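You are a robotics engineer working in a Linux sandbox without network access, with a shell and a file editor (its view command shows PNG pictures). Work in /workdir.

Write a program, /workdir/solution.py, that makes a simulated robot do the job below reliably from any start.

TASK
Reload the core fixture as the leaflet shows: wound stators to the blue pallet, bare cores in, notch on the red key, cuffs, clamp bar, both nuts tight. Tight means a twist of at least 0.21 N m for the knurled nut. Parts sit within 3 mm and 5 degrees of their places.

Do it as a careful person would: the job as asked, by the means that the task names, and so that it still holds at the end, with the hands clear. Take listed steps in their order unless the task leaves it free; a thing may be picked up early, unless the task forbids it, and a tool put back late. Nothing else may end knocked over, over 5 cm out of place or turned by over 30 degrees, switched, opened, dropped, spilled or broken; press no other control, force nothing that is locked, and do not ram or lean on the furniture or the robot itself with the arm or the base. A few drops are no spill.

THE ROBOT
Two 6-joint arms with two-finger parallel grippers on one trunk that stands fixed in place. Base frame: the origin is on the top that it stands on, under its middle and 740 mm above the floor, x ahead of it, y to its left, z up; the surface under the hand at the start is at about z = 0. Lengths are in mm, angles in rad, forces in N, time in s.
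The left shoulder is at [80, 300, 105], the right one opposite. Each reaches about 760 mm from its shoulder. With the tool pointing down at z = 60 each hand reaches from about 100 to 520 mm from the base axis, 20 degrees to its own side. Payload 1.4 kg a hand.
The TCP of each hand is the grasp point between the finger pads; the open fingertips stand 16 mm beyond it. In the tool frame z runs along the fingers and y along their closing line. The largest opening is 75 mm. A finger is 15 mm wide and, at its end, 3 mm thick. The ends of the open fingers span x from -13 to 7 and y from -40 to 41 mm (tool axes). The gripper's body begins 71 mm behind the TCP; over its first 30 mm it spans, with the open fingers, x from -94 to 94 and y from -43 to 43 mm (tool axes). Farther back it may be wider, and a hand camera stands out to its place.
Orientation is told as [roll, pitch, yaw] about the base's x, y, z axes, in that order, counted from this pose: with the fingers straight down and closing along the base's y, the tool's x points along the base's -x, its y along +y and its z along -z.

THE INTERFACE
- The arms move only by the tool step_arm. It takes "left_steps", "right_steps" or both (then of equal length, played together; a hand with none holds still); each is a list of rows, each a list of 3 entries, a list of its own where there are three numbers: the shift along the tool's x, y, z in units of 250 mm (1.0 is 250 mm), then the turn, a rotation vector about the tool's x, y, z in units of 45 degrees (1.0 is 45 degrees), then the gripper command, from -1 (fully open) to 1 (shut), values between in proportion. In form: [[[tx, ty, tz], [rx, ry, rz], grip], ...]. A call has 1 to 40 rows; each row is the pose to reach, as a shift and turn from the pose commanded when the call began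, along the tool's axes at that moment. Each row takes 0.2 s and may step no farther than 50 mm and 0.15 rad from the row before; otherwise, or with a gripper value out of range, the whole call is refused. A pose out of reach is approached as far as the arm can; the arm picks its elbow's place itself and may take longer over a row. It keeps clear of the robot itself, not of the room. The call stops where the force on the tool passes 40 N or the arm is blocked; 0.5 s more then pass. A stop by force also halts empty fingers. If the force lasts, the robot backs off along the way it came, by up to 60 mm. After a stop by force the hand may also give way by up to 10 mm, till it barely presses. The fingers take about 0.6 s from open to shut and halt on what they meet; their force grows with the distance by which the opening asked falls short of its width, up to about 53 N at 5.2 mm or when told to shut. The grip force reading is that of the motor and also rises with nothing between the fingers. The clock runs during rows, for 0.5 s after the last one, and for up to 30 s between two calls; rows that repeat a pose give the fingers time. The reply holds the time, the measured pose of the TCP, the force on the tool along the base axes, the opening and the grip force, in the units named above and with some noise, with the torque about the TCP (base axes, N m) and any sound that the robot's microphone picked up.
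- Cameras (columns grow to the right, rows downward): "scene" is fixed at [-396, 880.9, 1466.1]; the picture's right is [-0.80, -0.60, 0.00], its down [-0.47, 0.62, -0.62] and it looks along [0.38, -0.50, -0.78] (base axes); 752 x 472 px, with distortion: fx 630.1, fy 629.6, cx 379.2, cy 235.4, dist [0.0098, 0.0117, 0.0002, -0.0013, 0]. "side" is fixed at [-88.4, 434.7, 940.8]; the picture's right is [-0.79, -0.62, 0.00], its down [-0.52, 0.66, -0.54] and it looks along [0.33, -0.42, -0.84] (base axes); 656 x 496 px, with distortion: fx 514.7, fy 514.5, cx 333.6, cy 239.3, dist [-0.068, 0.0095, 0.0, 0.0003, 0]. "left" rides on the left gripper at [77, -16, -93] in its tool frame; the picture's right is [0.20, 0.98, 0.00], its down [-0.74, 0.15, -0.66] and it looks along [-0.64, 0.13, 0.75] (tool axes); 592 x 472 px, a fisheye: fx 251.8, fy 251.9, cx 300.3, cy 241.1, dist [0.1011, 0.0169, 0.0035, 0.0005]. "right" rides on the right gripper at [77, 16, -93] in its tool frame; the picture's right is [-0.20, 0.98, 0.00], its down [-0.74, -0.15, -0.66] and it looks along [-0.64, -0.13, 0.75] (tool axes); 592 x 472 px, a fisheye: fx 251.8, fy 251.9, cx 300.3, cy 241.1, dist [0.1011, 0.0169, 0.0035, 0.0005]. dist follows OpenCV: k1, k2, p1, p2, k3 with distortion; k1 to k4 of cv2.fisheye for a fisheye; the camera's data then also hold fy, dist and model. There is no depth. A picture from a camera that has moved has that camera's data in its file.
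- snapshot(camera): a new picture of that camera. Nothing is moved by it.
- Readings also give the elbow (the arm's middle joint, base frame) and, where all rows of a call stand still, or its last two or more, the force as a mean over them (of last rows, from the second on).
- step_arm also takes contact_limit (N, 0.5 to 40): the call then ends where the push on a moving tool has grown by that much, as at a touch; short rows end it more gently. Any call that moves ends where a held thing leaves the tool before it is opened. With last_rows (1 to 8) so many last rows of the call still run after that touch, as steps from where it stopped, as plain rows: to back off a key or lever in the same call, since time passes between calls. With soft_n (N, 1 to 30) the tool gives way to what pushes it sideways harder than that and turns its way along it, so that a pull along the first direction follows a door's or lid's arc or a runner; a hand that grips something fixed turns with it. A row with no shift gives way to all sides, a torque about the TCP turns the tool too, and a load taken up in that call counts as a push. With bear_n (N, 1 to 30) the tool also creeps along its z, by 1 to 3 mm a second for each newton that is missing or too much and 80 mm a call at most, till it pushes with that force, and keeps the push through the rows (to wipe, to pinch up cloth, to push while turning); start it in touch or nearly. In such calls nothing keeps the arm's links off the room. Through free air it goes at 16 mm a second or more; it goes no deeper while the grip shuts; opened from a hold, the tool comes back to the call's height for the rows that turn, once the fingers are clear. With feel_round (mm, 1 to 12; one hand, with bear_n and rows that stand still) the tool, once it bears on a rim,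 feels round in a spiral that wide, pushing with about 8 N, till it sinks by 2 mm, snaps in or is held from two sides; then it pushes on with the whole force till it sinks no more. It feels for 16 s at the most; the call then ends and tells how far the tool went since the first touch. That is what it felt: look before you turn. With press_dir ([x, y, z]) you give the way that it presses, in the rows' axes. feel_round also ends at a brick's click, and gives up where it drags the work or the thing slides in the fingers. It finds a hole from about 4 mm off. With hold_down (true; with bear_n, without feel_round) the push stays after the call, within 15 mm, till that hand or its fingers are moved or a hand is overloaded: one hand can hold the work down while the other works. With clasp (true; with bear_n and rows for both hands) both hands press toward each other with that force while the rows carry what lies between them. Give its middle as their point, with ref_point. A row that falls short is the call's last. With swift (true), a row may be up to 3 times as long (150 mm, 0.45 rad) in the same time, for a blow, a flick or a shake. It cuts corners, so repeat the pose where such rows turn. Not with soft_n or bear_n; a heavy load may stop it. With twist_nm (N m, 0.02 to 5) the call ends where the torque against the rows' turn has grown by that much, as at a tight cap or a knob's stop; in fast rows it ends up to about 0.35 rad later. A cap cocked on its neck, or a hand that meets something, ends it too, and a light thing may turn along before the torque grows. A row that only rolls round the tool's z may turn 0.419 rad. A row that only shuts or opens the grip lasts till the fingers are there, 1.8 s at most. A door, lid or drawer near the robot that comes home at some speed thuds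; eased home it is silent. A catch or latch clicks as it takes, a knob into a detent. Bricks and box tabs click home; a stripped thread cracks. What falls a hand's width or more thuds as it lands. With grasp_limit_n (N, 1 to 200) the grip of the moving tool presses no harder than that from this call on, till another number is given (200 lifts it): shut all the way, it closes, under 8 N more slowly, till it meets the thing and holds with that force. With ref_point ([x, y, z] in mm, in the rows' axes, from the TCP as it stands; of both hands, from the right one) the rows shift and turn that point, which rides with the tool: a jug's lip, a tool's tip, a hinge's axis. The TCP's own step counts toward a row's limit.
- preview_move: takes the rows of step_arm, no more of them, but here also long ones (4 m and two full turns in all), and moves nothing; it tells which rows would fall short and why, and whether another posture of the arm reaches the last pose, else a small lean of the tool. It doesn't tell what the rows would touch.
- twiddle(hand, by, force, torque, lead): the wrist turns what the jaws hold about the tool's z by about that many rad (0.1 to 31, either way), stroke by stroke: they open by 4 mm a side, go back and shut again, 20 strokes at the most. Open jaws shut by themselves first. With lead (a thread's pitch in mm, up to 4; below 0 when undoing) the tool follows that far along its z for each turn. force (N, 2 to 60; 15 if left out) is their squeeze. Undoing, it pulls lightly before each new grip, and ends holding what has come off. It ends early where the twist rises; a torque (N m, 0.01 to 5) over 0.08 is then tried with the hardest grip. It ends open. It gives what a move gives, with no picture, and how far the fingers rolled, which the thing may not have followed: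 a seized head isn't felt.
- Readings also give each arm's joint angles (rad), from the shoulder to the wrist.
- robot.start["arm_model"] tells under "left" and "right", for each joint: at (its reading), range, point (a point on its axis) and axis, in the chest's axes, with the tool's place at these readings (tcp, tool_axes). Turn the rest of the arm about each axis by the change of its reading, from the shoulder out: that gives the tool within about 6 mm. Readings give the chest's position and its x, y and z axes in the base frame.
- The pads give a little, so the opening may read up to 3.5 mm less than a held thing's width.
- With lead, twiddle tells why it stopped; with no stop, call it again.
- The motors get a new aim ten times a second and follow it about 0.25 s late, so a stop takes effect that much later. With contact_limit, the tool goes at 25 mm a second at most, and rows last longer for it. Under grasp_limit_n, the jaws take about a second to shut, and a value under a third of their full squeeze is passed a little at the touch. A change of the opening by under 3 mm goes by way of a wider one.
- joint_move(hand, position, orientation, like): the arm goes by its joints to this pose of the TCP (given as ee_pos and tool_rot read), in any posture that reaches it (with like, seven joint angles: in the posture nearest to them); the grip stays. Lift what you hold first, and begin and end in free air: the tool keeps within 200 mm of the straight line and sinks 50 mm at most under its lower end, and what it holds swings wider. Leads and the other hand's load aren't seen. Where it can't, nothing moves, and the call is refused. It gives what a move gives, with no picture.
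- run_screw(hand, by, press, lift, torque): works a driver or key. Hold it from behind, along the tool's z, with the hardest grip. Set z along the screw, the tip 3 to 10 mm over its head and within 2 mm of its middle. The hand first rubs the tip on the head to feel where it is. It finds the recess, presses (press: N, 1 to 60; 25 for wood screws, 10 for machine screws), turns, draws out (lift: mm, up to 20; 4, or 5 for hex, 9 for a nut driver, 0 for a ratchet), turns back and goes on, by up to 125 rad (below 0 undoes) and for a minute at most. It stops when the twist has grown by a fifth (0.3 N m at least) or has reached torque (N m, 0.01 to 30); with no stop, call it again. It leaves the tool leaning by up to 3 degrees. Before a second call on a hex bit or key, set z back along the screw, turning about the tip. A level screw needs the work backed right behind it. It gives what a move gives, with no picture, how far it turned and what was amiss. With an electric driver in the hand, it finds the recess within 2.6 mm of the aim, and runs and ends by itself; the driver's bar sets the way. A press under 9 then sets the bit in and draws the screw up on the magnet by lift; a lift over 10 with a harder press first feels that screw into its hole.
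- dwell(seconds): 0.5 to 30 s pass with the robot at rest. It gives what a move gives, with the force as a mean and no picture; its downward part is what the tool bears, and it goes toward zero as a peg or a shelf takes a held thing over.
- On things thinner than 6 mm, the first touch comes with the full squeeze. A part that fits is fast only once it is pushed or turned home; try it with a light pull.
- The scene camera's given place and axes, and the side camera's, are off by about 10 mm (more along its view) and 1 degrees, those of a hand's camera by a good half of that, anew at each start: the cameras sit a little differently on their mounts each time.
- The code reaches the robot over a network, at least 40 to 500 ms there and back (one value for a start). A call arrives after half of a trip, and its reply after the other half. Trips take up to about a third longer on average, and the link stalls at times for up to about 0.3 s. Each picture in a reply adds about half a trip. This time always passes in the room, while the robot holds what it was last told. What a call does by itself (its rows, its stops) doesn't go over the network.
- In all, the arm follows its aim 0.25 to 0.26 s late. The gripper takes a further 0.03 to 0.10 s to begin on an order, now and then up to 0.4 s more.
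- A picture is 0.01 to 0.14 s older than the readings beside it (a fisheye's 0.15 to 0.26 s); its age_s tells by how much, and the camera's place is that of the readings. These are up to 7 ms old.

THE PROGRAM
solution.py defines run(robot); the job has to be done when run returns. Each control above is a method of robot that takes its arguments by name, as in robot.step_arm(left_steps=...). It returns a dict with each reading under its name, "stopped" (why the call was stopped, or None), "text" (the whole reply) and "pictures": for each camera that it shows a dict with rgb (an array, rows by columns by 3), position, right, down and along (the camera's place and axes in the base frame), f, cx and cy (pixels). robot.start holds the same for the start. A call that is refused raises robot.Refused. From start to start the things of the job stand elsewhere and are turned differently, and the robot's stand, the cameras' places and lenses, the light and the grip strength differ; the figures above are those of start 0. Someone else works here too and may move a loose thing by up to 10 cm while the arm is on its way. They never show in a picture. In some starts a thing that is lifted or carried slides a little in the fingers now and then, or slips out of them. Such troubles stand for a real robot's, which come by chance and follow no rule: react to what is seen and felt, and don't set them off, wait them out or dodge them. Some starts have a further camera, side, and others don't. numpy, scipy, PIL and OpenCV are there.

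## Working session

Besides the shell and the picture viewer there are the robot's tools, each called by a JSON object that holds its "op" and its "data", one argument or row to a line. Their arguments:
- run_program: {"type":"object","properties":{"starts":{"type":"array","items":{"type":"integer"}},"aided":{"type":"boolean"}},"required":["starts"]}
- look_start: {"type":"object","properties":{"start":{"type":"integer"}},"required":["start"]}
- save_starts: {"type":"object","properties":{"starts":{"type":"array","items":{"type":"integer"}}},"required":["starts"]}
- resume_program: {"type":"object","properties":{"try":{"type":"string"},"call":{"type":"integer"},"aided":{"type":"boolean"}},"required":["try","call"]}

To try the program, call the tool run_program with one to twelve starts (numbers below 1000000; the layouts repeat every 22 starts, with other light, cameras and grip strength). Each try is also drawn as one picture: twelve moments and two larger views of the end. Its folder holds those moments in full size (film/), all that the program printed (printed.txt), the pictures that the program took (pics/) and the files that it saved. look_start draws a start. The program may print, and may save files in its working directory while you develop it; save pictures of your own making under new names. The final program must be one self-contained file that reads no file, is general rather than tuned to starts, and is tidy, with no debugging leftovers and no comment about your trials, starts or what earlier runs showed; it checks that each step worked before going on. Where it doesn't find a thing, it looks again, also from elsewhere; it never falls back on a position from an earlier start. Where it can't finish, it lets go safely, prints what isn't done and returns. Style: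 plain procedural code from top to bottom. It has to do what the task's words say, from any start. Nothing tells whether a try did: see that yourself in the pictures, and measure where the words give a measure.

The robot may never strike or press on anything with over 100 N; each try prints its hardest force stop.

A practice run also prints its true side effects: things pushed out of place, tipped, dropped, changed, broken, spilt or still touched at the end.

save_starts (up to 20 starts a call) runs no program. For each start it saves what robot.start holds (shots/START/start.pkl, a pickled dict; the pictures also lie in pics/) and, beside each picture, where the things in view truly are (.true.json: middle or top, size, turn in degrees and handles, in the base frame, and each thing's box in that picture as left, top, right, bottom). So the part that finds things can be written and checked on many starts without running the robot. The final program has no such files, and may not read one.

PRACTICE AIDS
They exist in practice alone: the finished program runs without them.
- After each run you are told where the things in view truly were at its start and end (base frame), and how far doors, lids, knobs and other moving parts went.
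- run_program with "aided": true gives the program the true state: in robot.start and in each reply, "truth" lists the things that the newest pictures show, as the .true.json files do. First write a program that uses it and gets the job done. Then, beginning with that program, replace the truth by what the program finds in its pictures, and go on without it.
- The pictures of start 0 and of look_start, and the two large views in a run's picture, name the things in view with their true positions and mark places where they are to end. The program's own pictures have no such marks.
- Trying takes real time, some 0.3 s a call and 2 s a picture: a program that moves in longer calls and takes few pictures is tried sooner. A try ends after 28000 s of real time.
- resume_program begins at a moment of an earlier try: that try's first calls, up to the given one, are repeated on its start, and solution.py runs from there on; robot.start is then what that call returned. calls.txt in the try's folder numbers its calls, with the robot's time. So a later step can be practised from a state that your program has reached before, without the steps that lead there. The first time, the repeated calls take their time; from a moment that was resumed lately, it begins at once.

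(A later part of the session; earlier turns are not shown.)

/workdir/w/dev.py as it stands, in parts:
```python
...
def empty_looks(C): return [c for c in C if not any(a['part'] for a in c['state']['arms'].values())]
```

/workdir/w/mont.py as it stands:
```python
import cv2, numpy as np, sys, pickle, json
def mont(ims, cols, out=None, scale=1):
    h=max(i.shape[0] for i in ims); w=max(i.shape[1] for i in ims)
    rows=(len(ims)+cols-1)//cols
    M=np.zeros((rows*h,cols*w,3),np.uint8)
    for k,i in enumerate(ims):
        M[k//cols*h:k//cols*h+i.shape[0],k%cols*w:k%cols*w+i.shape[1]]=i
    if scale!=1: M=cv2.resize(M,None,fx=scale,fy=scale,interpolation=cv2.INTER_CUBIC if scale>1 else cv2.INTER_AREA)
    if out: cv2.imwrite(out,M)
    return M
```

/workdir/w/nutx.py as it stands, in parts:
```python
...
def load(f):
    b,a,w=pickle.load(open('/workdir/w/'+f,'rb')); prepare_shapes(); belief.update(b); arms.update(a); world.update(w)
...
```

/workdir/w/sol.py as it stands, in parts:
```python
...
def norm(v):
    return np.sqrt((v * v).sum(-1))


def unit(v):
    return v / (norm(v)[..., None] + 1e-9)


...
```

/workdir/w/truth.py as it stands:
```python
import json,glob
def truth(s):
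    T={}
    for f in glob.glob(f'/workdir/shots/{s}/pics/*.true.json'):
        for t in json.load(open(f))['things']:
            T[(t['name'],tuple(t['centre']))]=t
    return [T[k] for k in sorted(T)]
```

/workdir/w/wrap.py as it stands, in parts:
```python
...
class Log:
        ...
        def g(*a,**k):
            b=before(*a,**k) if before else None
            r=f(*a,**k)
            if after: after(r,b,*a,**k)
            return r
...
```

```bash
cd /workdir/w; cat wrap.py devsol.py dropx.py build.py dx.sh odd.sh tr.sh ed.py
```

```text
"""dev wrapper: logs calls, views and states of sol.py"""
import pickle, time, traceback, copy, numpy as np, cv2
np.set_printoptions(precision=1,suppress=True,linewidth=200)
cv2.setNumThreads(1)
class Log:
    def __init__(s,robot,sol,n0=0):
        s.robot,s.sol,s.n=robot,sol,n0; s.start=robot.start; s.Refused=robot.Refused; s.f=open('log.pk','wb'); s.t=open('trace.txt','w'); s.t0=time.time(); s.depth=0; s.cap=n0+800; s.truth=s.last=None
    def put(s,*a): pickle.dump(a,s.f); s.f.flush()
    def say(s,*a): print('[%d]'%s.n,*a,file=s.t,flush=True)
    def __getattr__(s,name):
        def call(**k):
            if s.n>=s.cap: raise RuntimeError('call cap')
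            try: r=getattr(s.robot,name)(**k)
            except s.Refused as e: s.say('REFUSED',name,e); s.put('refused',s.n,name,k,str(e)); raise
            s.n+=1; d={a:b for a,b in r.items() if a not in('pictures','truth')}
            if name=='snapshot': d['pictures']={c:dict(p,rgb=np.array(p['rgb'])) for c,p in r['pictures'].items()}
            s.last=s.last if name=='snapshot' else r; s.truth=r.get('truth'); d['truth']=s.truth and [t for t in s.truth if any(w in str(t.get('name')) for w in ('core','stator','cuff','knurled','clamp','pallet'))]
            s.put('call',s.n,name,k,d)
            if r.get('stopped'): s.say('STOPPED',name,r['stopped'])
            extra=[l for l in r['text'].split('\n') if l and not l.startswith(('left','right','clock','chest')) and name!='snapshot']
            if extra: s.say(name,' | '.join(extra)[:400])
            return r
        return call
def instrument(L):
    S=L.sol
    def state(room=False): return dict(belief=S.belief,arms=S.arms,world={k:v for k,v in S.world.items() if room or k!='room'})
    def hook(name,after=None,before=None):
        f=getattr(S,name)
        def g(*a,**k):
            b=before(*a,**k) if before else None
            r=f(*a,**k)
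            if after: after(r,b,*a,**k)
            return r
        setattr(S,name,g)
    def P(p): return '%s t%.0f y%.0f'%(p[0],np.degrees(S.tilt_of(p)),np.degrees(S.heading_of(p)))
    L.tracks=[]
    NAMES=dict(stator='small wound stator',core='small bare core',cuff='nylon cuff',bar='clamp bar',nut='knurled nut')
    def T(kind,at):
        c=[t for t in L.truth or [] if t['name']==NAMES[kind]]
        if not c: return ''
        t=min(c,key=lambda t:np.linalg.norm((np.array(t['centre'])-at)*[1,1,.3])); return 'T%s y%d t%d'%(np.array(t['centre']).astype(int),t['yaw'],t['tilt'])
    def rel(hand):
        a=S.arms[hand]; g=L.plan; now=S.compose(S.tool_pose(hand),a['hold']); goal=g['goal']
        if g['seat']: goal=(S.seat_pose(g['seat'])[0],goal[1])
        return '%s r%s'%(now[0]-goal[0],np.degrees(S.to_vector(now[1]@goal[1].T)).round().astype(int))
    def a_cmd(r,b,robot,hand,aims,*a,**k):
        arm=S.arms[hand]; L.put('cmd',L.n,hand,b,aims,arm['joints'],arm['way'],arm['part'] and arm['part']['kind'],r is not None)
        L.reply=r
    hook('command',a_cmd,lambda robot,hand,*a,**k:(S.arms[hand]['aim'],S.arms[hand]['joints']))
    def a_look(v,b,robot,hand): L.view=v; L.put('look',L.n,hand,{k:v[k] for k in('hand','joints','way','width','load','pose','tool','fit')},state())
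    hook('look',a_look)
    def a_map(r,b,views):
        L.put('map',L.n,[{k:v[k] for k in('hand','joints','way','width','load')} for v in views],state(True))
        L.say('map',r,'%.0fs'%(time.time()-L.t0),'; '.join('%s%s%.2f'%(p['kind'],p['pose'][0].round(),p['score']) for p in S.world.get('parts',[])))
    hook('map_bench',a_map)
    hook('choose_move',None,lambda kind:L.put('state',L.n,kind,state()))
    def a_plan(r,b,part,*a,**k): L.plan=r; L.say('plan',part['kind'],P(part['pose']),r.get('hand'),'c%.0f'%r['cost'],'seat',r.get('seat'),'th%.1f'%np.arccos(-r['hold'][1][2,2].clip(-1,1)) if 'hold' in r else '','' if r.get('seat',1) else P(r['goal']))
    hook('plan_part',a_plan)
    def a_find(r,b,part,view,*a,**k):
        L.put('fit',L.n,part['kind'],part['pose'],part['score'],False); L.say(' find',r,'s%.2f'%part['score'],'d',part['pose'][0]-b[0],'r',np.degrees(S.to_vector(part['pose'][1]@b[1].T)),'t%.0f c%g'%(np.degrees(S.tilt_of(part['pose'])),part['certainty']),'loc%s'%np.round(view['fit']),T(part['kind'],part['pose'][0]))
    hook('find_again',a_find,lambda part,*a,**k:part['pose'])
    def a_hold(r,b,robot,hand,*a,**k):
        arm=S.arms[hand]; h=arm['hold']; n=L.plan['hold']; L.put('fit',L.n,arm['part']['kind'],h,arm['part']['score'],True)
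        L.say(' hold','s%.2f'%arm['part']['score'],'d',h[0]-n[0],'r',np.degrees(S.to_vector(h[1]@n[1].T)),'loc%s'%np.round(L.view['fit']),'now',rel(hand))
    hook('measure_hold',a_hold)
    def b_open(robot,hand,o):
        if o==0 and not S.arms[hand]['part']:
            g=L.plan; now=S.compose(S.invert(S.tool_pose(hand)),g['part']['pose']); L.say(' shut at',now[0]-g['hold'][0])
    hook('set_opening',lambda r,b,robot,hand,o:L.say(' width %.1f'%r) if o==0 and not S.arms[hand]['part'] else 0,b_open)
    hook('pick',lambda r,b,*a:0 if r else L.say('PICK FAILED'))
    def a_wob(r,b,robot,hand,*a): L.say('  wobble',bool(r),rel(hand),'F',L.reply and np.array(L.reply[hand+'_contact_force']),'w%.1f'%S.arms[hand]['width'])
    hook('wobble',a_wob)
    hook('track_part',lambda r,b,*a,**k:L.tracks.append(r))
    def b_seat(part,view): L.tracks.clear(); return part['pose']
    def a_seat(r,b,part,view):
        pose,sc=L.tracks[0]; d=S.difference(pose,b); L.put('fit',L.n,part['kind'],pose,sc,False)
        L.say('SEATED' if r else 'NOT SEATED',part['kind'],'s%.2f'%sc,d[:3],np.degrees(d[3:]),'loc%s'%np.round(view['fit']),T(part['kind'],b[0]))
    hook('is_seated',a_seat,b_seat)
    def a_turn(r,b,robot,hand,seat,hold,heights,headings,*a):
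        if len(headings)>1 and headings[0]>headings[-1] or len(headings)==1: L.say('   turn',bool(r),'h%.1f'%np.min(heights),'by%.1f'%(headings[0]-headings[-1]),S.compose(S.tool_pose(hand),hold)[0]-S.seat_pose(seat)[0],'Tz%.2f'%L.last[hand+'_wrist_torque'][2],'w%.1f'%S.arms[hand]['width'],T('nut',S.seat_pose(seat)[0]))
    hook('turn_nut',a_turn)
    hook('start_nut',lambda r,*a:L.say(' start_nut',r))
    def a_disc(r,b,kind,views):
        if len(views)==1:
            new=S.parts_of(kind)[b:]; L.say(' discover',kind,['%s s%.2f'%(P(p['pose']),p['score']) for p in new])
            for p in new: L.put('fit',L.n,kind,p['pose'],p['score'],False)
    hook('discover',a_disc,lambda kind,views:len(S.parts_of(kind)))
    hook('lead_marks',lambda r,*a:r>.14 or L.say(' leads %.2f'%r))
    for name in ('find_top','search_near','search_bench','make_room','set_down','spare_goal'): hook(name,None,lambda *a,name=name:L.say(name.upper()))
    hook('bring',lambda r,*a:r or L.say('BRING FAILED'))
    hook('tighten',lambda r,*a:L.say(' tighten',r))
def records(run):
    f=open(f'/workdir/runs/{run}/log.pk','rb')
    while True:
        try: yield pickle.load(f)
        except EOFError: return
def restore(S,run,n):
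    room=None
    for r in records(run):
        if r[0]=='map': room=r[3]['world']['room']
        if r[0] in('state','look') and r[1]==n: st=r[-1]
    S.prepare_shapes(); S.belief.update(st['belief']); S.arms.update(st['arms']); S.world.update(st['world'])
    if room is not None: S.world['room']=room
def guarded(robot,sol,work,n0=0):
    L=Log(robot,sol,n0); instrument(L)
    try: work(L)
    except Exception: L.say(traceback.format_exc()); print('EXC',traceback.format_exc()[-300:])
    L.put('state',L.n,'end',dict(belief=sol.belief,arms=sol.arms,world={k:v for k,v in sol.world.items() if k!='room'})); L.say('end %.0fs real %.0fs cpu'%(time.time()-L.t0,time.process_time()))
import os, sys, shutil
os.environ['OPENBLAS_NUM_THREADS']='1'
sys.path.insert(0,'/workdir/w')
import sol, wrap
def run(robot):
    shutil.copy('/workdir/w/sol.py','sol_used.txt')
    wrap.guarded(robot,sol,sol.run)
"""dev: toss parts on purpose, then let the program recover them"""
import numpy as np, sol as S
from sol import *
def toss(L,part,rng,tilt,over):
    kind=part['kind']; plan=S.approach(L,part,None)
    if not plan: return False
    hand=plan['hand']; picks=S.pick_costs(part,hand)[hand]-(20*np.minimum(abs(PITCHES),.7) if tilt>2 else 0)
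    yaw,pitch=np.unravel_index(picks.argmin(),picks.shape); plan=L.plan=S.make_plan(part,hand,yaw,pitch,plan['goal'],None,0)
    S.travel(L,hand,S.lifted(hand,S.joints_for(hand,part['pose'],plan['hold']),HOVER)); S.find_again(part,S.look(L,hand))
    if not S.pick(L,plan): return False
    return let_fall(L,hand,rng,tilt,over)
def let_fall(L,hand,rng,tilt,over):
    part=arms[hand]['part']; kind=part['kind']; hold=arms[hand]['hold']; c=hold[1][1]; sq=turn(2,np.arctan2(c[0],c[1])); n=30000
    if over: at=carry(S.stand_pose('fixture'),rng.uniform(-1,1,(n,3))*[45,170,0])+(rng.uniform(105,125) +20*(kind=='stator'))*UP
    else: at=rng.choice(np.array([s for s in S.free_spots(part,part['pose'][0]) if abs(s[1])<430]),n)+rng.uniform(50,190,(n,1))*UP
    t=rng.choice([-1,1],n)*rng.uniform(0,3,n); poses=at,turn(2,rng.uniform(0,7,n))@turn(1,t)@sq; tools=compose(poses,invert(hold)); q=S.inverse(hand,tools)
    k=S.joint_room(hand,q)>.15; q,t,at=q[k],t[k],at[k]; tools=tools[0][k],tools[1][k]
    P=carry(tools,S.gripper_points(hand,70)); ok=(S.joint_room(hand,q)>.15)&(S.body_room(hand,q)>15)&(np.minimum(S.nearest(P,S.all_solids()),P[...,2]).min(1)>18)
    cost=np.where(ok,abs(abs(t)-tilt)+at[:,2]/250+.05*norm(np.nan_to_num(q)-S.true_joints(hand)),99); k=cost.argmin()
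    if cost[k]<99: S.travel(L,hand,q[k])
    L.say('TOSS',kind,S.held_pose(hand)[0],'tilt %.0f'%np.degrees(tilt_of(S.held_pose(hand))))
    S.set_opening(L,hand,75); return hand
def work(L):
    S.prepare_shapes(); S.reset_arms(L); assert S.map_bench(S.survey(L))
    rng=np.random.default_rng(int(abs(S.stand_pose('fixture')[0][1])*1000))
    for kind,tilt,over in (('nut',2.8,0),('cuff',2.8,0),('core',2.8,0),('stator',2.8,0),('nut',rng.uniform(0,1.5),1),('cuff',rng.uniform(0,1),1),('core',rng.uniform(0,1),1),('stator',rng.uniform(0,1),1)):
        C=[p for p in S.loose_parts(kind) if tilt_of(p['pose'])<.6 and not p.get('used')] or [p for p in S.loose_parts(kind) if tilt_of(p['pose'])<.6]
        if not C: continue
        part=min(C,key=lambda p:min(c.min() for c in S.pick_costs(p).values())); L.say('=====',kind,tilt,over)
        hand=toss(L,part,rng,tilt,over)
        if not hand: continue
        S.let_go(L,hand,S.held_pose(hand)); others=[p for p in S.parts_of(kind) if p is not part]; S.search_near(L,part)
        for k in range(6):
            new=[p for p in S.parts_of(kind) if not any(p is o for o in others)]
            if not new:
                if k>2 or not S.search_bench(L,kind): L.say('LOST'); break
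                continue
            p=new[-1]; p['used']=True
            if p['seat'] or kind in('nut','cuff') and k and tilt_of(p['pose'])<.15 and p['certainty']>=3 and p['pose'][0][2]<14: L.say('RECOVERED',kind,k); break
            S.move_part(L,p,S.free_seats(kind)[0] if kind in('stator','core') else None)
        else: L.say('GAVE UP',kind)
    for h in HANDS: S.park(L,h)
import glob,sys
src=''.join(open(f).read() for f in sorted(glob.glob('/workdir/src/[a-z]_*.py')))
open('/workdir/w/sol.py','w').write(src.rstrip()+'\n')
#!/bin/bash
grep -E "=====|TOSS|LOST|RECOV|GAVE|discover|find |SEATED|FAILED|STOPPED|Error|SEARCH_B|seat None" /workdir/runs/$1/trace.txt | sed 's/; the commanded pose is now the measured one//; s/  */ /g; s/ d \[[^]]*\] r \[[^]]*\]//; s/ loc\[[^]]*\]//; s/find True/f/' | cut -c1-${2:-130}
#!/bin/bash
# unusual events of a run
for d in /workdir/runs/$1*; do echo "== $(basename $d) $(tail -1 $d/trace.txt)"; grep -E "STOPPED|FAILED|NOT SEATED|SEARCH|MAKE_ROOM|SPARE|False|REFUSED|Error|discover|leads" $d/trace.txt | sed 's/; the commanded pose is now the measured one//; s/step_arm stopped in //' | cut -c1-${2:-150}; done
#!/bin/bash
# trace lines of run $1 between calls $2 and $3
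awk -v a=$2 -v b=$3 '{n=substr($1,2)+0} n>=a && n<=b' /workdir/runs/$1/trace.txt | sed 's/; the commanded pose is now the measured one//; s/  */ /g' | cut -c1-${4:-190}
def sub(p,a,b,n=1):
    p='/workdir/src/'+p if '/' not in p else p
    s=open(p).read(); assert s.count(a)>=1,(p,a); open(p,'w').write(s.replace(a,b) if n==0 else s.replace(a,b,n))
def between(p,a,b,new):
    p='/workdir/src/'+p if '/' not in p else p
    s=open(p).read(); i=s.index(a); j=s.index(b,i) if b else len(s); open(p,'w').write(s[:i]+new+s[j:])
```

```bash
cd /workdir/w; cat dev.py | head -150; cat t62.py t65.py t66.py t64.py
```

```text
import build, pickle, time, sys
import numpy as np, cv2
import sol
from sol import *
from mont import mont
from truth import truth
cv2.setNumThreads(1)
np.set_printoptions(precision=2,suppress=True,linewidth=170)
def oldviews(run):
    L=pickle.load(open(f'/workdir/runs/{run}/log.pkl','rb')); o=[]
    for d in L:
        if d['kind']=='snap' and d['h'] in SIDE:
            h=d['h']; v=make_view(d['pictures'][h]); q=np.delete(np.array(d[h+'_joint angles']),2)
            v.update(hand=h,load=0,joints=q,way=np.clip((chain_angles(h,d['cmd'][h])-q)/0.004,-1,1),width=d[h+'_gripper_width']); o.append(v)
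    return o
def canvas(v,s=2,mask=False):
    im=v['rgb'][...,::-1].copy()
    if mask: im[v['clear']==0]=im[v['clear']==0]//2+np.array([0,0,90],np.uint8)
    return cv2.resize(im,None,fx=s,fy=s,interpolation=cv2.INTER_CUBIC)
def dots(im,uv,s=2,col=(0,255,0),r=14):
    for x,y in uv:
        if abs(x)<2000 and abs(y)<2000: cv2.circle(im,(int(((x+.5)*s-.5)*16),int(((y+.5)*s-.5)*16)),r,col,-1,cv2.LINE_AA,4)
    return im
def drawstands(v,s=2,mask=False):
    im=canvas(v,s,mask)
    for n in belief['stands']:
        P,T=placed_edges(stand_pose(n),SHAPES[n]['edges']); k=~hidden(P,v['pose'][0],placed_solids(stand_pose(n),SHAPES[n]['solids'])); dots(im,pixels(v,P[k]),s)
    return im
def rzmap(V,poses,r0,r1,z0,z1,st=0.25,n=24,dmax=260,S=14,free=False):
    r,z=np.meshgrid(np.arange(r0,r1,st),np.arange(z1,z0,-st)); A=np.zeros(r.shape); N=np.zeros(r.shape)
    for v,pose in (zip(V,poses) if free else [(v,p) for v in V for p in poses]):
        if norm(v['pose'][0]-pose[0])>dmax: continue
        for a in np.arange(n)*2*np.pi/n:
            e=pose[1]@[np.cos(a),np.sin(a),0]; P=pose[0]+r[...,None]*e+z[...,None]*pose[1][:,2]; c=P[len(P)//2,P.shape[1]//2]
            u=pixels(v,P); ok=sample(v['clear'],u)
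            if not ok.any(): continue
            t=pixels(v,c+cross(pose[1][:,2],e))-pixels(v,c); E=sample(v['edge'],u)/64
            s=np.maximum(2*E@across(t)-norm(E),0); A+=s/(s+8)*ok; N+=ok
    A/=N+1; A=(A-A.min())/(A.max()-A.min()+1e-9)
    im=cv2.applyColorMap((cv2.resize(A,None,fx=S*st,fy=S*st,interpolation=cv2.INTER_CUBIC).clip(0,1)*255).astype(np.uint8),cv2.COLORMAP_TURBO)
    for zz in range(int(np.ceil(z0/2))*2,int(z1),2):
        y=int((z1-zz+st/2)*S); cv2.putText(im,str(zz),(0,y+4),0,0.4,(255,255,255),1)
        for rr in range(int(np.ceil(r0/2))*2,int(r1),2): cv2.circle(im,(int((rr-r0+st/2)*S),y),1,(255,255,255),-1)
    for rr in range(int(np.ceil(r0/2))*2,int(r1),2): cv2.putText(im,str(rr),(int((rr-r0+st/2)*S)-7,10),0,0.4,(255,255,255),1)
    return im
def fitxy(V,edges,c,yaw=0,free=(0,1),sched=(6,5,4,3,2,1.5,1,1),dmax=330):
    pose=(np.array(c,float),turn(2,yaw)); free=list(free)
    for reach in sched:
        H=np.eye(6)*1e-3;b=np.zeros(6);n=g=0
        for v in V:
            if norm(v['pose'][0]-pose[0])>dmax: continue
            a,p,s,h=match_edges(v,*placed_edges(pose,edges),pose[0],reach); H+=a;b+=p;n+=s;g+=h
        x=np.zeros(6); x[free]=np.linalg.solve(H[np.ix_(free,free)],b[free]); pose=nudge(pose,x)
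    return pose,g/max(n,1)
def cal005(run):
    V=oldviews(run); reset_belief()
    for h in HANDS:
        own=[v for v in V if v['hand']==h]; fit_mount(h,[v for v in own if v['width']>70])
        for v in own: mask_gripper(v,mount_pose(h))
        hits=[localise(v,search=12000,keep=False) for v in own[:5]]; localise(own[int(np.argmax(hits))],search=12000)
        for v in own: localise(v,search=1000)
    return [v for v in V if localise(v)]
def bundle(sets,model,g0,sched=(3,3,2,2,1.5,1.5,1,1,1),vs=(1.5,0.005),anchor=True,dmax=330):
    """sets: list of dict(V, pose, F, free); model(g)->(edges, solids). Fits g, poses, views."""
    names=list(g0); g=np.array([g0[k] for k in names],float); G0=g.copy(); n=len(g)
    for reach in sched:
        E,S=model(dict(zip(names,g))); dE=[(model(dict(zip(names,g+e*1e-3)))[0][:,:3]-E[:,:3])/1e-3 for e in np.eye(n)]; dE=np.array(dE)
        N=n+6*len(sets); H=np.eye(N)*0.02; b=np.zeros(N); b[:n]=0.02*(G0-g); keep=[]; hit=np.zeros(len(E)); cnt=np.zeros(len(E))
        for i,s in enumerate(sets):
            pose=s['pose']; idx=np.r_[np.arange(n),n+6*i+np.arange(6)]
            for j in range(6):
                if j not in s['free']: H[n+6*i+j,n+6*i+j]+=1e12
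            for v in s['V']:
                if norm(v['pose'][0]-pose[0])>dmax: continue
                v.setdefault('dv',np.zeros(6)); P,T=placed_edges(pose,E); cover=placed_solids(pose,S)
                k=(sample(v['clear'],pixels(v,P))>0)&~hidden(P,v['pose'][0],cover)
                if k.sum()<10: continue
                P,T=P[k],T[k]; u=pixels(v,P); slope=(pixels(v,P[:,None]+.25*np.eye(3))-u[:,None])*4; al=(slope*T[...,None]).sum(1); nr=unit(al[:,::-1]*[1,-1])
                st=np.arange(-int(5*reach)-1,int(5*reach)+2)*.5; e=sample(v['edge'],u[:,None]+st[:,None]*nr[:,None])/64; sg=np.maximum(2*(e*across(al)[:,None]).sum(-1)-norm(e),0)
                a,c,d=sg[:,:-2],sg[:,1:-1],sg[:,2:]; me=(c>=a)*(c>d)*c/(c+5)*np.exp(-.5*(st[1:-1]/reach)**2); be=np.arange(len(P)),me.argmax(1); a,c,d=a[be],c[be],d[be]
                tr=(me[be]>0)*c**2/(c**2+9); off=np.where(tr>0,st[1:-1][be[1]]+.25*(a-d)/np.minimum(a-2*c+d,-1e-6),0); w=tr/(1+(2*off/reach)**2)/reach**2
                hit[k]+=tr*np.exp(-off**2/2); cnt[k]+=1
                gain=(slope*nr[:,None]).sum(-1); Jo=np.hstack([gain,cross(P-pose[0],gain)]); Jg=((dE[:,k]@pose[1].T)*gain).sum(-1).T; J=np.hstack([Jg,Jo]); Jc=-Jo
                pr=np.diag(1/np.array([vs[0]]*3+[vs[1]]*3)**2); Hc=(Jc.T*w)@Jc+pr; bc=(Jc.T*w)@off-pr@v['dv']
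                if anchor and s.get('F') is not None:
                    Pf,Tf=placed_edges(s['F'],SHAPES['fixture']['edges']); kf=~hidden(Pf,v['pose'][0],placed_solids(s['F'],SHAPES['fixture']['solids'])); a1,b1,_,_=match_edges(v,Pf[kf],Tf[kf],pose[0],min(reach,1.5)); Hc=Hc+a1; bc=bc-b1
                C=(Jc.T*w)@J; H[np.ix_(idx,idx)]+=(J.T*w)@J-C.T@np.linalg.solve(Hc,C); b[idx]+=(J.T*w)@off-C.T@np.linalg.solve(Hc,bc); keep.append((v,Hc,bc,C,idx,pose[0]))
        x=np.linalg.solve(H,b); g=g+x[:n]
        for i,s in enumerate(sets): s['pose']=nudge(s['pose'],x[n+6*i:n+6*i+6])
        for v,Hc,bc,C,idx,c in keep:
            d=np.linalg.solve(Hc,bc-C@x[idx]); v['dv']=v['dv']+d; v['pose']=nudge(v['pose'],lever(v['pose'][0]-c)@d)
    sd=np.sqrt(np.diag(np.linalg.inv(H)))[:n]
    print(' '.join('%s=%.2f(%.2f)'%(k,a,b_) for k,a,b_ in zip(names,g,sd)),'hit %.2f'%(hit.sum()/cnt.sum()))
    return dict(zip(names,g)),hit,cnt
def circ(r,z,x=0,y=0,n=48):
    a=np.arange(n)*2*np.pi/n; return np.stack([x+r*np.cos(a),y+r*np.sin(a),z+0*a,-np.sin(a),np.cos(a),0*a],1)
def seg(a,b,n):
    a,b=np.array(a,float),np.array(b,float); t=(np.arange(n)+.5)[:,None]/n; return np.hstack([a+(b-a)*t,np.tile(unit(b-a),(n,1))])
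def rect(a,b,z,n=24,m=24): return np.vstack([seg([a,b,z],[-a,b,z],n),seg([-a,b,z],[-a,-b,z],m),seg([-a,-b,z],[a,-b,z],n),seg([a,-b,z],[a,b,z],m)])
def survey_views(run):
    V=oldviews(run); assert calibrate(V)
    for v in V: localise(v)
    for h in HANDS:
        own=[v for v in V if v['hand']==h]; bench=np.median([np.median(chroma(v['rgb'])[v['clear']>0][::9],0) for v in own],0)
        for v in own: add_colours(v,bench)
    return V
NAMES={'small wound stator':'stator','small bare core':'core','nylon cuff':'cuff','knurled nut':'nut','clamp bar':'bar'}
def align(A,B):
    """rigid map of truth points B onto found points A (lists of xy), by icp"""
    A=np.array(A)[:,:2]; B=np.array(B)[:,:2]; R=np.eye(2); t=np.zeros(2)
    for lim in (25,15,6,4):
        D=norm((B@R.T+t)[:,None]-A[None]); k=D.min(1)<lim; a=A[D.argmin(1)[k]]; b=B[k]
        U,_,Vt=np.linalg.svd((a-a.mean(0)).T@(b-b.mean(0))); R=U@Vt; t=a.mean(0)-R@b.mean(0)
    M=np.eye(3); M[:2,:2]=R; return np.r_[t,0],M
def drawpart(im,v,kind,pose,s=2,col=(0,255,0)):
    sh=SHAPES[kind]; eye=v['pose'][0]
    if 'rings' in sh: P,_=placed_edges(facing(pose,eye)[0],outline(sh,2.5,sh['walls'][0][0]/max(norm(cross(eye-pose[0],pose[1][:,2])),40)))
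    else: P,_=placed_edges(pose,sh.get('edges',sh['probes']))
    return dots(im,pixels(v,P[~hidden(P,eye,placed_solids(pose,sh['solids']))]),s,col,r=11)
prepare_shapes()
def compare(s,verbose=True):
    T=[t for t in truth(s%22) if t['name'] in NAMES]; P=world['parts']; M=align([p['pose'][0] for p in P],[t['centre'] for t in T]); out=[]; used=set()
    for t in T:
        c=carry(M,np.array([t['centre']]))[0]; k=NAMES[t['name']]; c[2]-=16*(k=='bar'); C=[p for p in P if p['kind']==k and norm(p['pose'][0]-c)<20]
        if not C: out.append('MISS %s %s'%(k,t['centre'])); continue
        p=C[0]; used.add(id(p)); e=p['pose'][0]-c; dt=np.degrees(tilt_of(p['pose']))-t['tilt']; dy=0
        if k=='core': dy=(np.degrees(heading_of(p['pose'])-heading_of(M))-t['yaw']-90+180)%360-180
        if norm(e)>3 or abs(dt)>6 or abs(dy)>3 or p['score']<.45: out.append('%s s%.2f e%s dt%d dy%d'%(k,p['score'],e.round().astype(int).tolist(),dt,dy))
    out+=['FALSE %s %s %.2f'%(p['kind'],p['pose'][0].round(),p['score']) for p in P if id(p) not in used]
    return '; '.join(out)
def plan_picture(scale=1):
    im=np.zeros(BENCH.shape[:2]+(3,),np.uint8); im[...]=np.clip(world['room'],0,60)[...,None]*2; im[world['room']==0]=(0,0,255)
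    im[nearest(BENCH+6*UP,all_solids())<2]=(0,160,0); im[nearest(BENCH+17*UP,all_solids())<0]=(0,255,255)
    return np.ascontiguousarray(im[::-1,::-1])
from wrap import records
def runviews(run,want=None):
    """views of a logged run by call number, with state and fits"""
    pics={}; V={}
    for r in records(run):
        if r[0]=='call' and r[2]=='snapshot' and (want is None or r[1] in want): pics[r[1]]=list(r[4]['pictures'].values())[0]
        if r[0]=='map': room=r[3]['world'].get('room')
        if r[0]=='look' and r[1] in pics:
            v=make_view(pics.pop(r[1])); v.update(r[3],state=r[4],fits=[],n=r[1]); belief.update(r[4]['belief']); aim_view(v); v['mount']=mount_pose(v['hand']); mask_gripper(v,v['mount']); add_colours(v,r[4]['world'][v['hand']]); V[r[1]]=v
        if r[0]=='fit' and r[1] in V: V[r[1]]['fits'].append(r[2:])
    return V
def use(v): belief.update(v['state']['belief']); world.update(v['state']['world']); arms.update(v['state']['arms'])
def shot(v,s=3,half=100,over=True,stands=True,at=None,gain=1):
    use(v); im=drawstands(v,s) if over and stands else canvas(v,s); c=np.array([296,236.])
    for kind,pose,score,held in v['fits']:
        if held: pose=compose(v['tool'],pose)
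# cache all looks with aligned truth
from dev import *
out=[]
for run in sys.argv[2:]:
    pics={}; tr={}; T0={}; M=None
    for r in records(run):
        if r[0]=='call' and r[2]=='snapshot':
            pics={r[1]:list(r[4]['pictures'].values())[0]}; tr={r[1]:r[4]['truth'] or []}
            if M is None:
                for t in tr[r[1]]: T0[(t['name'],tuple(np.round(np.array(t['centre'])/6)))]=t
        if r[0]=='map': M=align([p['pose'][0] for p in r[3]['world']['parts']],[t['centre'] for t in T0.values() if t['name'] in NAMES]); room=r[3]['world']['room'].astype(np.float16)
        if r[0]=='look' and r[1] in pics:
            T=[dict(kind=NAMES[t['name']],c=carry(M,np.array([t['centre']],float))[0],tilt=t['tilt'],yaw=t['yaw']+np.degrees(heading_of(M))) for t in tr[r[1]] if t['name'] in NAMES]
            out.append(dict(run=run,n=r[1],pic=pics[r[1]],meta=r[3],state=r[4],truth=T,room=room,fits=[]))
        if r[0]=='fit' and out and out[-1]['n']==r[1]: out[-1]['fits'].append(r[2:])
pickle.dump(out,open(sys.argv[1],'wb')); print(len(out))
from dev import *
C=empty_looks(pickle.load(open('looks.pkl','rb'))); K=pickle.load(open('k1.pkl','rb'))+pickle.load(open('k2.pkl','rb')); K.sort(key=lambda k:k['i']); last=-1; R=[]
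def slots(pose,v):
    end=pose if shows_top(pose,v)>0 else upended(pose)
    L,cl=polar_levels(v,end,np.arange(18,23.1,1),12.5); g=L[...,1].mean(1); w=cl.min(1)
    if w.sum()<20: return 0,0,0,0
    g=(g-cv2.GaussianBlur(np.tile(g,3)[None],(0,0),6)[0,144:288])*w
    F=abs(np.fft.rfft(g))**2
    ph=np.angle((g*np.exp(-12j*(ANGLES-red_mark(end,[v])[0]))).sum())
    return F[12]/F[4:40].sum(),2*np.sqrt(F[12])/w.sum(),red_mark(end,[v])[1],ph
for k in K:
    if k['s']<.22: continue
    if k['i']!=last: v=lookview(C[k['i']]); last=k['i']
    te=k['t'] and abs(min(k['t']['tilt'],180-k['t']['tilt'])-np.degrees(min(tilt_of(k['pose']),np.pi-tilt_of(k['pose']))))
    k['good']=k['d']<7 and te<12; k['f']=slots(k['pose'],v); k['side']=abs(shows_top(k['pose'],v)); R.append(k)
pickle.dump(R,open('k3.pkl','wb'))
for name,S_ in (('good',[k for k in R if k['good'] and k['side']>.6]),('good oblique',[k for k in R if k['good'] and k['side']<=.6]),('half',[k for k in R if not k['good'] and k['d']<22]),('false',[k for k in R if k['d']>=22]),('false>.3',[k for k in R if k['d']>=22 and k['s']-k['doubt']>.3])):
    A=np.array([[k['s'],*k['f']] for k in S_]); print(name,len(A)); print(np.percentile(A,[0,2,10,50,90,98,100],axis=0).T.round(2))
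from dev import *
C=empty_looks(pickle.load(open('looks.pkl','rb'))); kind=sys.argv[1]; K=[k for k in pickle.load(open(f'k_{kind}.pkl','rb')) if k['s']-k['doubt']>.3]; last=-1
for k in K:
    if k['i']!=last: v=lookview(C[k['i']]); clean_world(C[k['i']],v); world['parts']=[p for p in world['parts'] if p['kind']!=kind]; last=k['i']
    p=k['pose']; k['gap']=min(lowest(kind,p),nearest(carry(p,hull_points(kind)),all_solids()).min()); k['col']=np.divide(*colour_share(kind,v,p)); k['dist']=norm(p[0]-v['pose'][0])
    im=canvas(v,2); drawpart(im,v,kind,p,2,(255,0,255)); x,y=np.clip(pixels(v,p[0]),45,[547,427]).astype(int); k['im']=im[(y-45)*2:(y+45)*2,(x-45)*2:(x+45)*2].copy(); cv2.putText(k['im'],'%.2f z%.0f g%.0f c%.1f'%(k['s'],p[0][2],k['gap'],k['col']),(2,14),0,.45,(0,255,255),1)
G=[k for k in K if k['d']<8]; H=[k for k in K if 8<=k['d']<45]; F=[k for k in K if k['d']>=45]
for n,S_ in (('good',G),('half',H),('false',F)):
    print(n,len(S_),np.percentile([[k['s'],k['gap'],k['col']] for k in S_],[0,5,25,50,75,95,100],axis=0).T.round(2).tolist())
F.sort(key=lambda k:-k['s']); mont([k['im'] for k in F[::max(1,len(F)//16)][:16]],8,sys.argv[2])
# candidates for a kind in single views, with the truth
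from dev import *
C=empty_looks(pickle.load(open('looks.pkl','rb'))); kind=sys.argv[1]; out=[]; sl=eval(sys.argv[2])
for i,c in list(enumerate(C))[sl]:
    v=lookview(c); clean_world(c,v); world['parts']=[p for p in world['parts'] if p['kind']!=kind]; so=all_solids()
    T=[t for t in c['truth'] if t['kind']==kind]
    F=[f for fits in find_round_parts(kind,[v],so) for f in fits if f[0]]
    for t in T:
        if sight_of(v,t['c'],20,so)>.3 and (t['tilt']%180>10 or t['c'][2]>20): F.append(search_part(kind,t['c'],[v],so))
    for pose,s in F:
        if not pose: continue
        t=min(T,key=lambda t:norm(t['c']-pose[0]),default=None); d=norm(t['c']-pose[0]) if t else 999
        out.append(dict(i=i,pose=pose,s=s,d=d,t=t,doubt=doubt(kind,pose)))
pickle.dump(out,open(sys.argv[3],'wb')); print(len(out))
```

```bash
cd /workdir/w; ./dx.sh 021_start251 120 | awk '/=====/{p=($3=="nut")} p' | head -70; ./dx.sh 021_start254 120 | awk '/=====/{p=($3=="nut" && $5==1)} p' | head -40
```

```text
[40] ===== nut 2.8 0
[40] plan nut [282. -94.3 9.5] t0 y-6 right c19 seat None th0.0 [ 300. -400. 9.] t0 y-110
[42] f s0.77 t0 c3 T[284 -90 9] y-44 t0
[42] plan nut [281.8 -94.1 9.2] t0 y-6 right c14 seat None th0.0 [ 370. -420. 9.] t0 y-120
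[44] f s0.79 t0 c6 T[284 -90 9] y-44 t0
[50] TOSS nut [ 367. -419.4 103.7] tilt 116
[55] discover nut []
[57] discover nut []
[59] discover nut ['[ 367. -382.9 9.4] t0 y-35 s0.64']
[59] plan nut [ 367. -382.9 9.4] t0 y-35 right c14 seat None th0.0 [ 360. -410. 9.] t0 y-110
[61] f s0.65 t0 c3 T[ 380 -371 9] y79 t180
[61] plan nut [ 367.6 -377.3 9. ] t0 y-35 right c9 seat None th0.0 [ 430. -420. 9.] t0 y-100
[73] f s0.61 t180 c1.5 T[ 443 -410 9] y15 t180
[75] f s0.64 t0 c3 T[ 443 -410 9] y15 t180
[75] plan nut [ 432.3 -418.9 9. ] t0 y-100 right c14 seat None th0.0 [ 430. -420. 9.] t0 y-170
[77] f s0.64 t0 c6 T[ 443 -410 9] y15 t180
[77] plan nut [ 429.2 -416.7 9.2] t0 y-100 right c9 seat None th0.0 [ 430. -420. 9.] t0 y-170
[89] f s0.66 t180 c1.5 T[ 443 -409 9] y-54 t180
[91] f s0.64 t178 c3 T[ 443 -409 9] y-54 t180
[91] plan nut [ 430.6 -419. 7.8] t178 y-170 right c125 seat None th3.1 [ 460. -480. 16.1] t132 y85
[91] plan nut [ 430.6 -419. 7.8] t178 y-170 right c125 seat None th3.1 [ 460. -480. 16.1] t132 y85
[91] plan nut [ 430.6 -419. 7.8] t178 y-170 right c125 seat None th3.1 [ 460. -480. 16.1] t132 y85
[91] plan nut [ 430.6 -419. 7.8] t178 y-170 right c125 seat None th3.1 [ 460. -480. 16.1] t132 y85
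[91] GAVE UP nut
[221] ===== nut 1.037430213358209 1
[221] plan nut [131. -61.3 8.4] t0 y88 left c19 seat None th0.2 [430. 490. 9.] t0 y-90
[223] f s0.40 t0 c3 T[132 -61 9] y139 t0
[223] plan nut [131.8 -60.7 9.5] t0 y88 left c14 seat None th0.2 [430. 490. 9.] t0 y-90
[225] f s0.44 t0 c6 T[132 -61 9] y139 t0
[230] TOSS nut [231.4 -87.1 114.9] tilt 60
[235] discover nut ['[ 351. -111.6 9.1] t0 y-59 s0.60']
[235] plan nut [ 351. -111.6 9.1] t0 y-59 right c20 seat None th0.0 [ 230. -410. 9.] t0 y70
[238] f s0.45 t180 c1.5 T[ 356 -106 9] y113 t180
[240] f s0.39 t0 c3 T[ 356 -106 9] y113 t180
[240] plan nut [ 354.7 -111.9 9.4] t0 y-59 right c21 seat None th0.0 [ 230. -410. 9.] t0 y60
[242] f s0.54 t180 c1.5 T[ 356 -106 9] y113 t180
[244] f s0.39 t179 c3 T[ 356 -106 9] y113 t180
[244] plan nut [ 355. -112.3 9.4] t179 y-59 left c70 seat None th2.6 [ 100. -130. 15.5] t103 y-117
[247] f s0.73 t0 c3 T[ 356 -106 9] y113 t180
[247] plan nut [ 354.5 -112.3 9. ] t0 y-59 right c21 seat None th0.0 [ 230. -410. 9.] t0 y60
[250] f s0.44 t0 c6 T[ 356 -106 9] y113 t180
[250] plan nut [ 354.9 -116.8 8.9] t0 y-59 right c16 seat None th0.0 [ 230. -410. 9.] t0 y60
[262] f s0.66 t180 c1.5 T[ 242 -407 9] y-124 t180
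[264] f s0.74 t179 c3 T[ 242 -407 9] y-124 t180
[264] plan nut [ 230.1 -410. 8.5] t179 y60 right c48 seat None th2.6 [ 430. -480. 15.5] t103 y-20
[266] f s0.61 t5 c3 T[ 242 -407 9] y-124 t180
[266] plan nut [ 230.3 -410.5 7.3] t5 y60 right c11 seat None th0.4 [ 190. -350. 9.] t0 y20
[268] f s0.65 t0 c6 T[ 242 -407 9] y-124 t180
[268] plan nut [ 229.4 -409.6 9.5] t0 y60 right c10 seat None th0.2 [ 230. -410. 9.] t0 y-50
[270] f s0.62 t0 c9 T[ 242 -407 9] y-124 t180
[270] plan nut [ 228.4 -409.5 9.1] t0 y60 right c9 seat None th0.1 [ 230. -410. 9.] t0 y-50
[272] f s0.64 t180 c1.5 T[ 242 -407 9] y-124 t180
[274] f s0.69 t179 c3 T[ 242 -407 9] y-124 t180
[274] plan nut [ 229.3 -410.3 8.8] t179 y60 right c48 seat None th2.6 [ 430. -480. 15.5] t103 y-20
[276] f s0.54 t0 c3 T[ 242 -407 9] y-124 t180
[276] plan nut [ 230.1 -410.5 9.3] t0 y60 right c10 seat None th0.4 [ 190. -350. 9.] t0 y20
[278] f s0.70 t0 c6 T[ 242 -407 9] y-124 t180
[278] RECOVERED nut 2
[242] ===== nut 0.6315830696082421 1
[242] plan nut [ 182.5 -214.6 8.7] t0 y-76 right c20 seat None th0.3 [ 220. -500. 9.] t0 y-160
[244] f s0.76 t0 c3 T[ 185 -212 9] y-165 t0
[244] plan nut [ 182.9 -214.3 9.4] t0 y-76 right c15 seat None th0.3 [ 220. -500. 9.] t0 y-160
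[246] f s0.76 t0 c6 T[ 185 -212 9] y-165 t0
[252] STOPPED step_arm stopped in row 9 (right hand): the held thing left the tool
[252] TOSS nut [ 233.4 -149.9 154.9] tilt 26
[258] discover nut ['[ 85.9 -18.2 14.1] t90 y150 s0.67']
[262] f s0.61 t91 c1.5 T[ 94 -13 14] y58 t90
[265] f s0.64 t88 c3 T[ 94 -13 14] y58 t90
[265] plan nut [ 84.5 -17.5 13.4] t88 y149 right c107 seat None th2.1 [140. 80. 14.1] t92 y-100
[265] plan nut [ 84.5 -17.5 13.4] t88 y149 right c107 seat None th2.1 [140. 80. 14.1] t92 y-100
[265] plan nut [ 84.5 -17.5 13.4] t88 y149 right c107 seat None th2.1 [140. 80. 14.1] t92 y-100
[265] plan nut [ 84.5 -17.5 13.4] t88 y149 right c107 seat None th2.1 [140. 80. 14.1] t92 y-100
[265] plan nut [ 84.5 -17.5 13.4] t88 y149 right c107 seat None th2.1 [140. 80. 14.1] t92 y-100
[265] plan nut [ 84.5 -17.5 13.4] t88 y149 right c107 seat None th2.1 [140. 80. 14.1] t92 y-100
[265] GAVE UP nut
```

```bash
cd /workdir/w; sed -n 150,200p dev.py; cp -r ../src src_021; cat > t67.py <<'E'
# groups of looks at the same resting part, from different directions
from dev import *
C=empty_looks(pickle.load(open('looks.pkl','rb'))); G={}
for i,c in enumerate(C):
    eye=c['meta']['pose'][0]; along=c['meta']['pose'][1][:,2]
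    for t in c['truth']:
        if t['kind']=='bar': continue
        d=norm(t['c']-eye); off=np.arccos(unit(t['c']-eye)@along)
        if d<290 and off<.75:
            key=next((k for k in G if k[0]==c['run'] and k[1]==t['kind'] and norm(np.array(k[2])-t['c'])<2.5 and abs(k[3]-t['tilt'])<4),(c['run'],t['kind'],tuple(t['c']),t['tilt']))
            G.setdefault(key,[]).append((i,unit(eye-t['c']),d))
out=[]
for k,L in G.items():
    L.sort(key=lambda l:l[2]); ch=[]
    for l in L:
        if all(l[1]@m[1]<np.cos(.6) for m in ch): ch.append(l)
    if len(ch)>=2: out.append(dict(run=k[0],kind=k[1],c=np.array(k[2]),tilt=k[3],looks=[l[0] for l in ch[:3]]))
pickle.dump(out,open('groups.pkl','wb'))
from collections import Counter
print(sorted(Counter((g['kind'],int(round(g['tilt']/45)),g['c'][2]>{'stator':30,'core':20,'cuff':14,'nut':16}[g['kind']],len(g['looks'])) for g in out).items()))
E
python t67.py
```

```text
        if held: pose=compose(v['tool'],pose)
        c=pixels(v,pose[0])
        if over: drawpart(im,v,kind,pose,s,(255,0,255))
    if at is not None: c=pixels(v,at)
    x,y=np.clip(c,half,[592-half,472-half]).astype(int); im=im[(y-half)*s:(y+half)*s,(x-half)*s:(x+half)*s].copy()
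    if gain!=1: im=(255*(im/255.)**(1/gain)).astype(np.uint8)
    cv2.putText(im,str(v['n']),(5,20),0,.7,(0,255,255),2); return im
def surveyviews(run):
    if run<'011': return oldviews(run)
    pics=[]
    for r in records(run):
        if r[0]=='call' and r[2]=='snapshot': pics.append(list(r[4]['pictures'].values())[0])
        if r[0]=='map': return [dict(make_view(p),**dict(dict(load=0),**m)) for p,m in zip(pics,r[2])]
def caseview(c):
    v=make_view(c['pic']); v.update(c['meta'],state=c['state'],fits=[(c['kind'],c['pose'],c['score'],c['held'])],n=c['n']); use(v); aim_view(v); mask_gripper(v,mount_pose(v['hand'])); add_colours(v,world[v['hand']]); return v
def lookview(c):
    v=make_view(c['pic']); v.update(c['meta'],state=c['state'],fits=c['fits'],n=c['n']); use(v); world['room']=c['room'].astype(np.float32); aim_view(v); mask_gripper(v,mount_pose(v['hand'])); add_colours(v,world[v['hand']]); return v
def crop(v,at,half=60,s=3,text='',gain=1.3):
    im=canvas(v,s); x,y=np.clip(pixels(v,at),half,[592-half,472-half]).astype(int); im=im[(y-half)*s:(y+half)*s,(x-half)*s:(x+half)*s].copy()
    im=(255*(im/255.)**(1/gain)).astype(np.uint8); cv2.putText(im,text,(4,16),0,.55,(0,255,255),1); return im
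def clean_world(c,v,target=None):
    """drop ghosts and the target from the logged world"""
    keep=[]
    for p in world['parts']:
        near=[t for t in c['truth'] if t['kind']==p['kind'] and norm(t['c']-p['pose'][0]-16*UP*(p['kind']=='bar'))<14]
        shown=sight_of(v,p['pose'][0],10,NO_SOLIDS)>.2
        if (near or not shown) and not any(t is target for t in near): keep.append(dict(p))
    world['parts']=keep; world['ghosts']=[]
def empty_looks(C): return [c for c in C if not any(a['part'] for a in c['state']['arms'].values())]
[(('core', 0, np.False_, 2), 11), (('core', 0, np.False_, 3), 18), (('core', 2, np.True_, 2), 1), (('core', 2, np.True_, 3), 1), (('core', 4, np.False_, 2), 4), (('core', 4, np.False_, 3), 1), (('core', 4, np.True_, 2), 1), (('core', 4, np.True_, 3), 6), (('cuff', 0, np.False_, 2), 22), (('cuff', 0, np.False_, 3), 15), (('cuff', 1, np.False_, 2), 1), (('cuff', 1, np.False_, 3), 1), (('cuff', 2, np.True_, 2), 4), (('cuff', 2, np.True_, 3), 3), (('cuff', 4, np.False_, 2), 4), (('cuff', 4, np.False_, 3), 2), (('nut', 0, np.False_, 2), 7), (('nut', 0, np.False_, 3), 7), (('nut', 1, np.False_, 2), 3), (('nut', 1, np.False_, 3), 1), (('nut', 2, np.False_, 2), 1), (('nut', 2, np.False_, 3), 2), (('nut', 3, np.True_, 3), 1), (('nut', 4, np.False_, 2), 3), (('nut', 4, np.False_, 3), 3), (('stator', 0, np.False_, 2), 11), (('stator', 0, np.False_, 3), 15), (('stator', 0, np.True_, 2), 6), (('stator', 0, np.True_, 3), 9), (('stator', 1, np.True_, 2), 1), (('stator', 1, np.True_, 3), 5), (('stator', 2, np.False_, 2), 4), (('stator', 2, np.False_, 3), 2), (('stator', 2, np.True_, 2), 2), (('stator', 2, np.True_, 3), 1)]
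```

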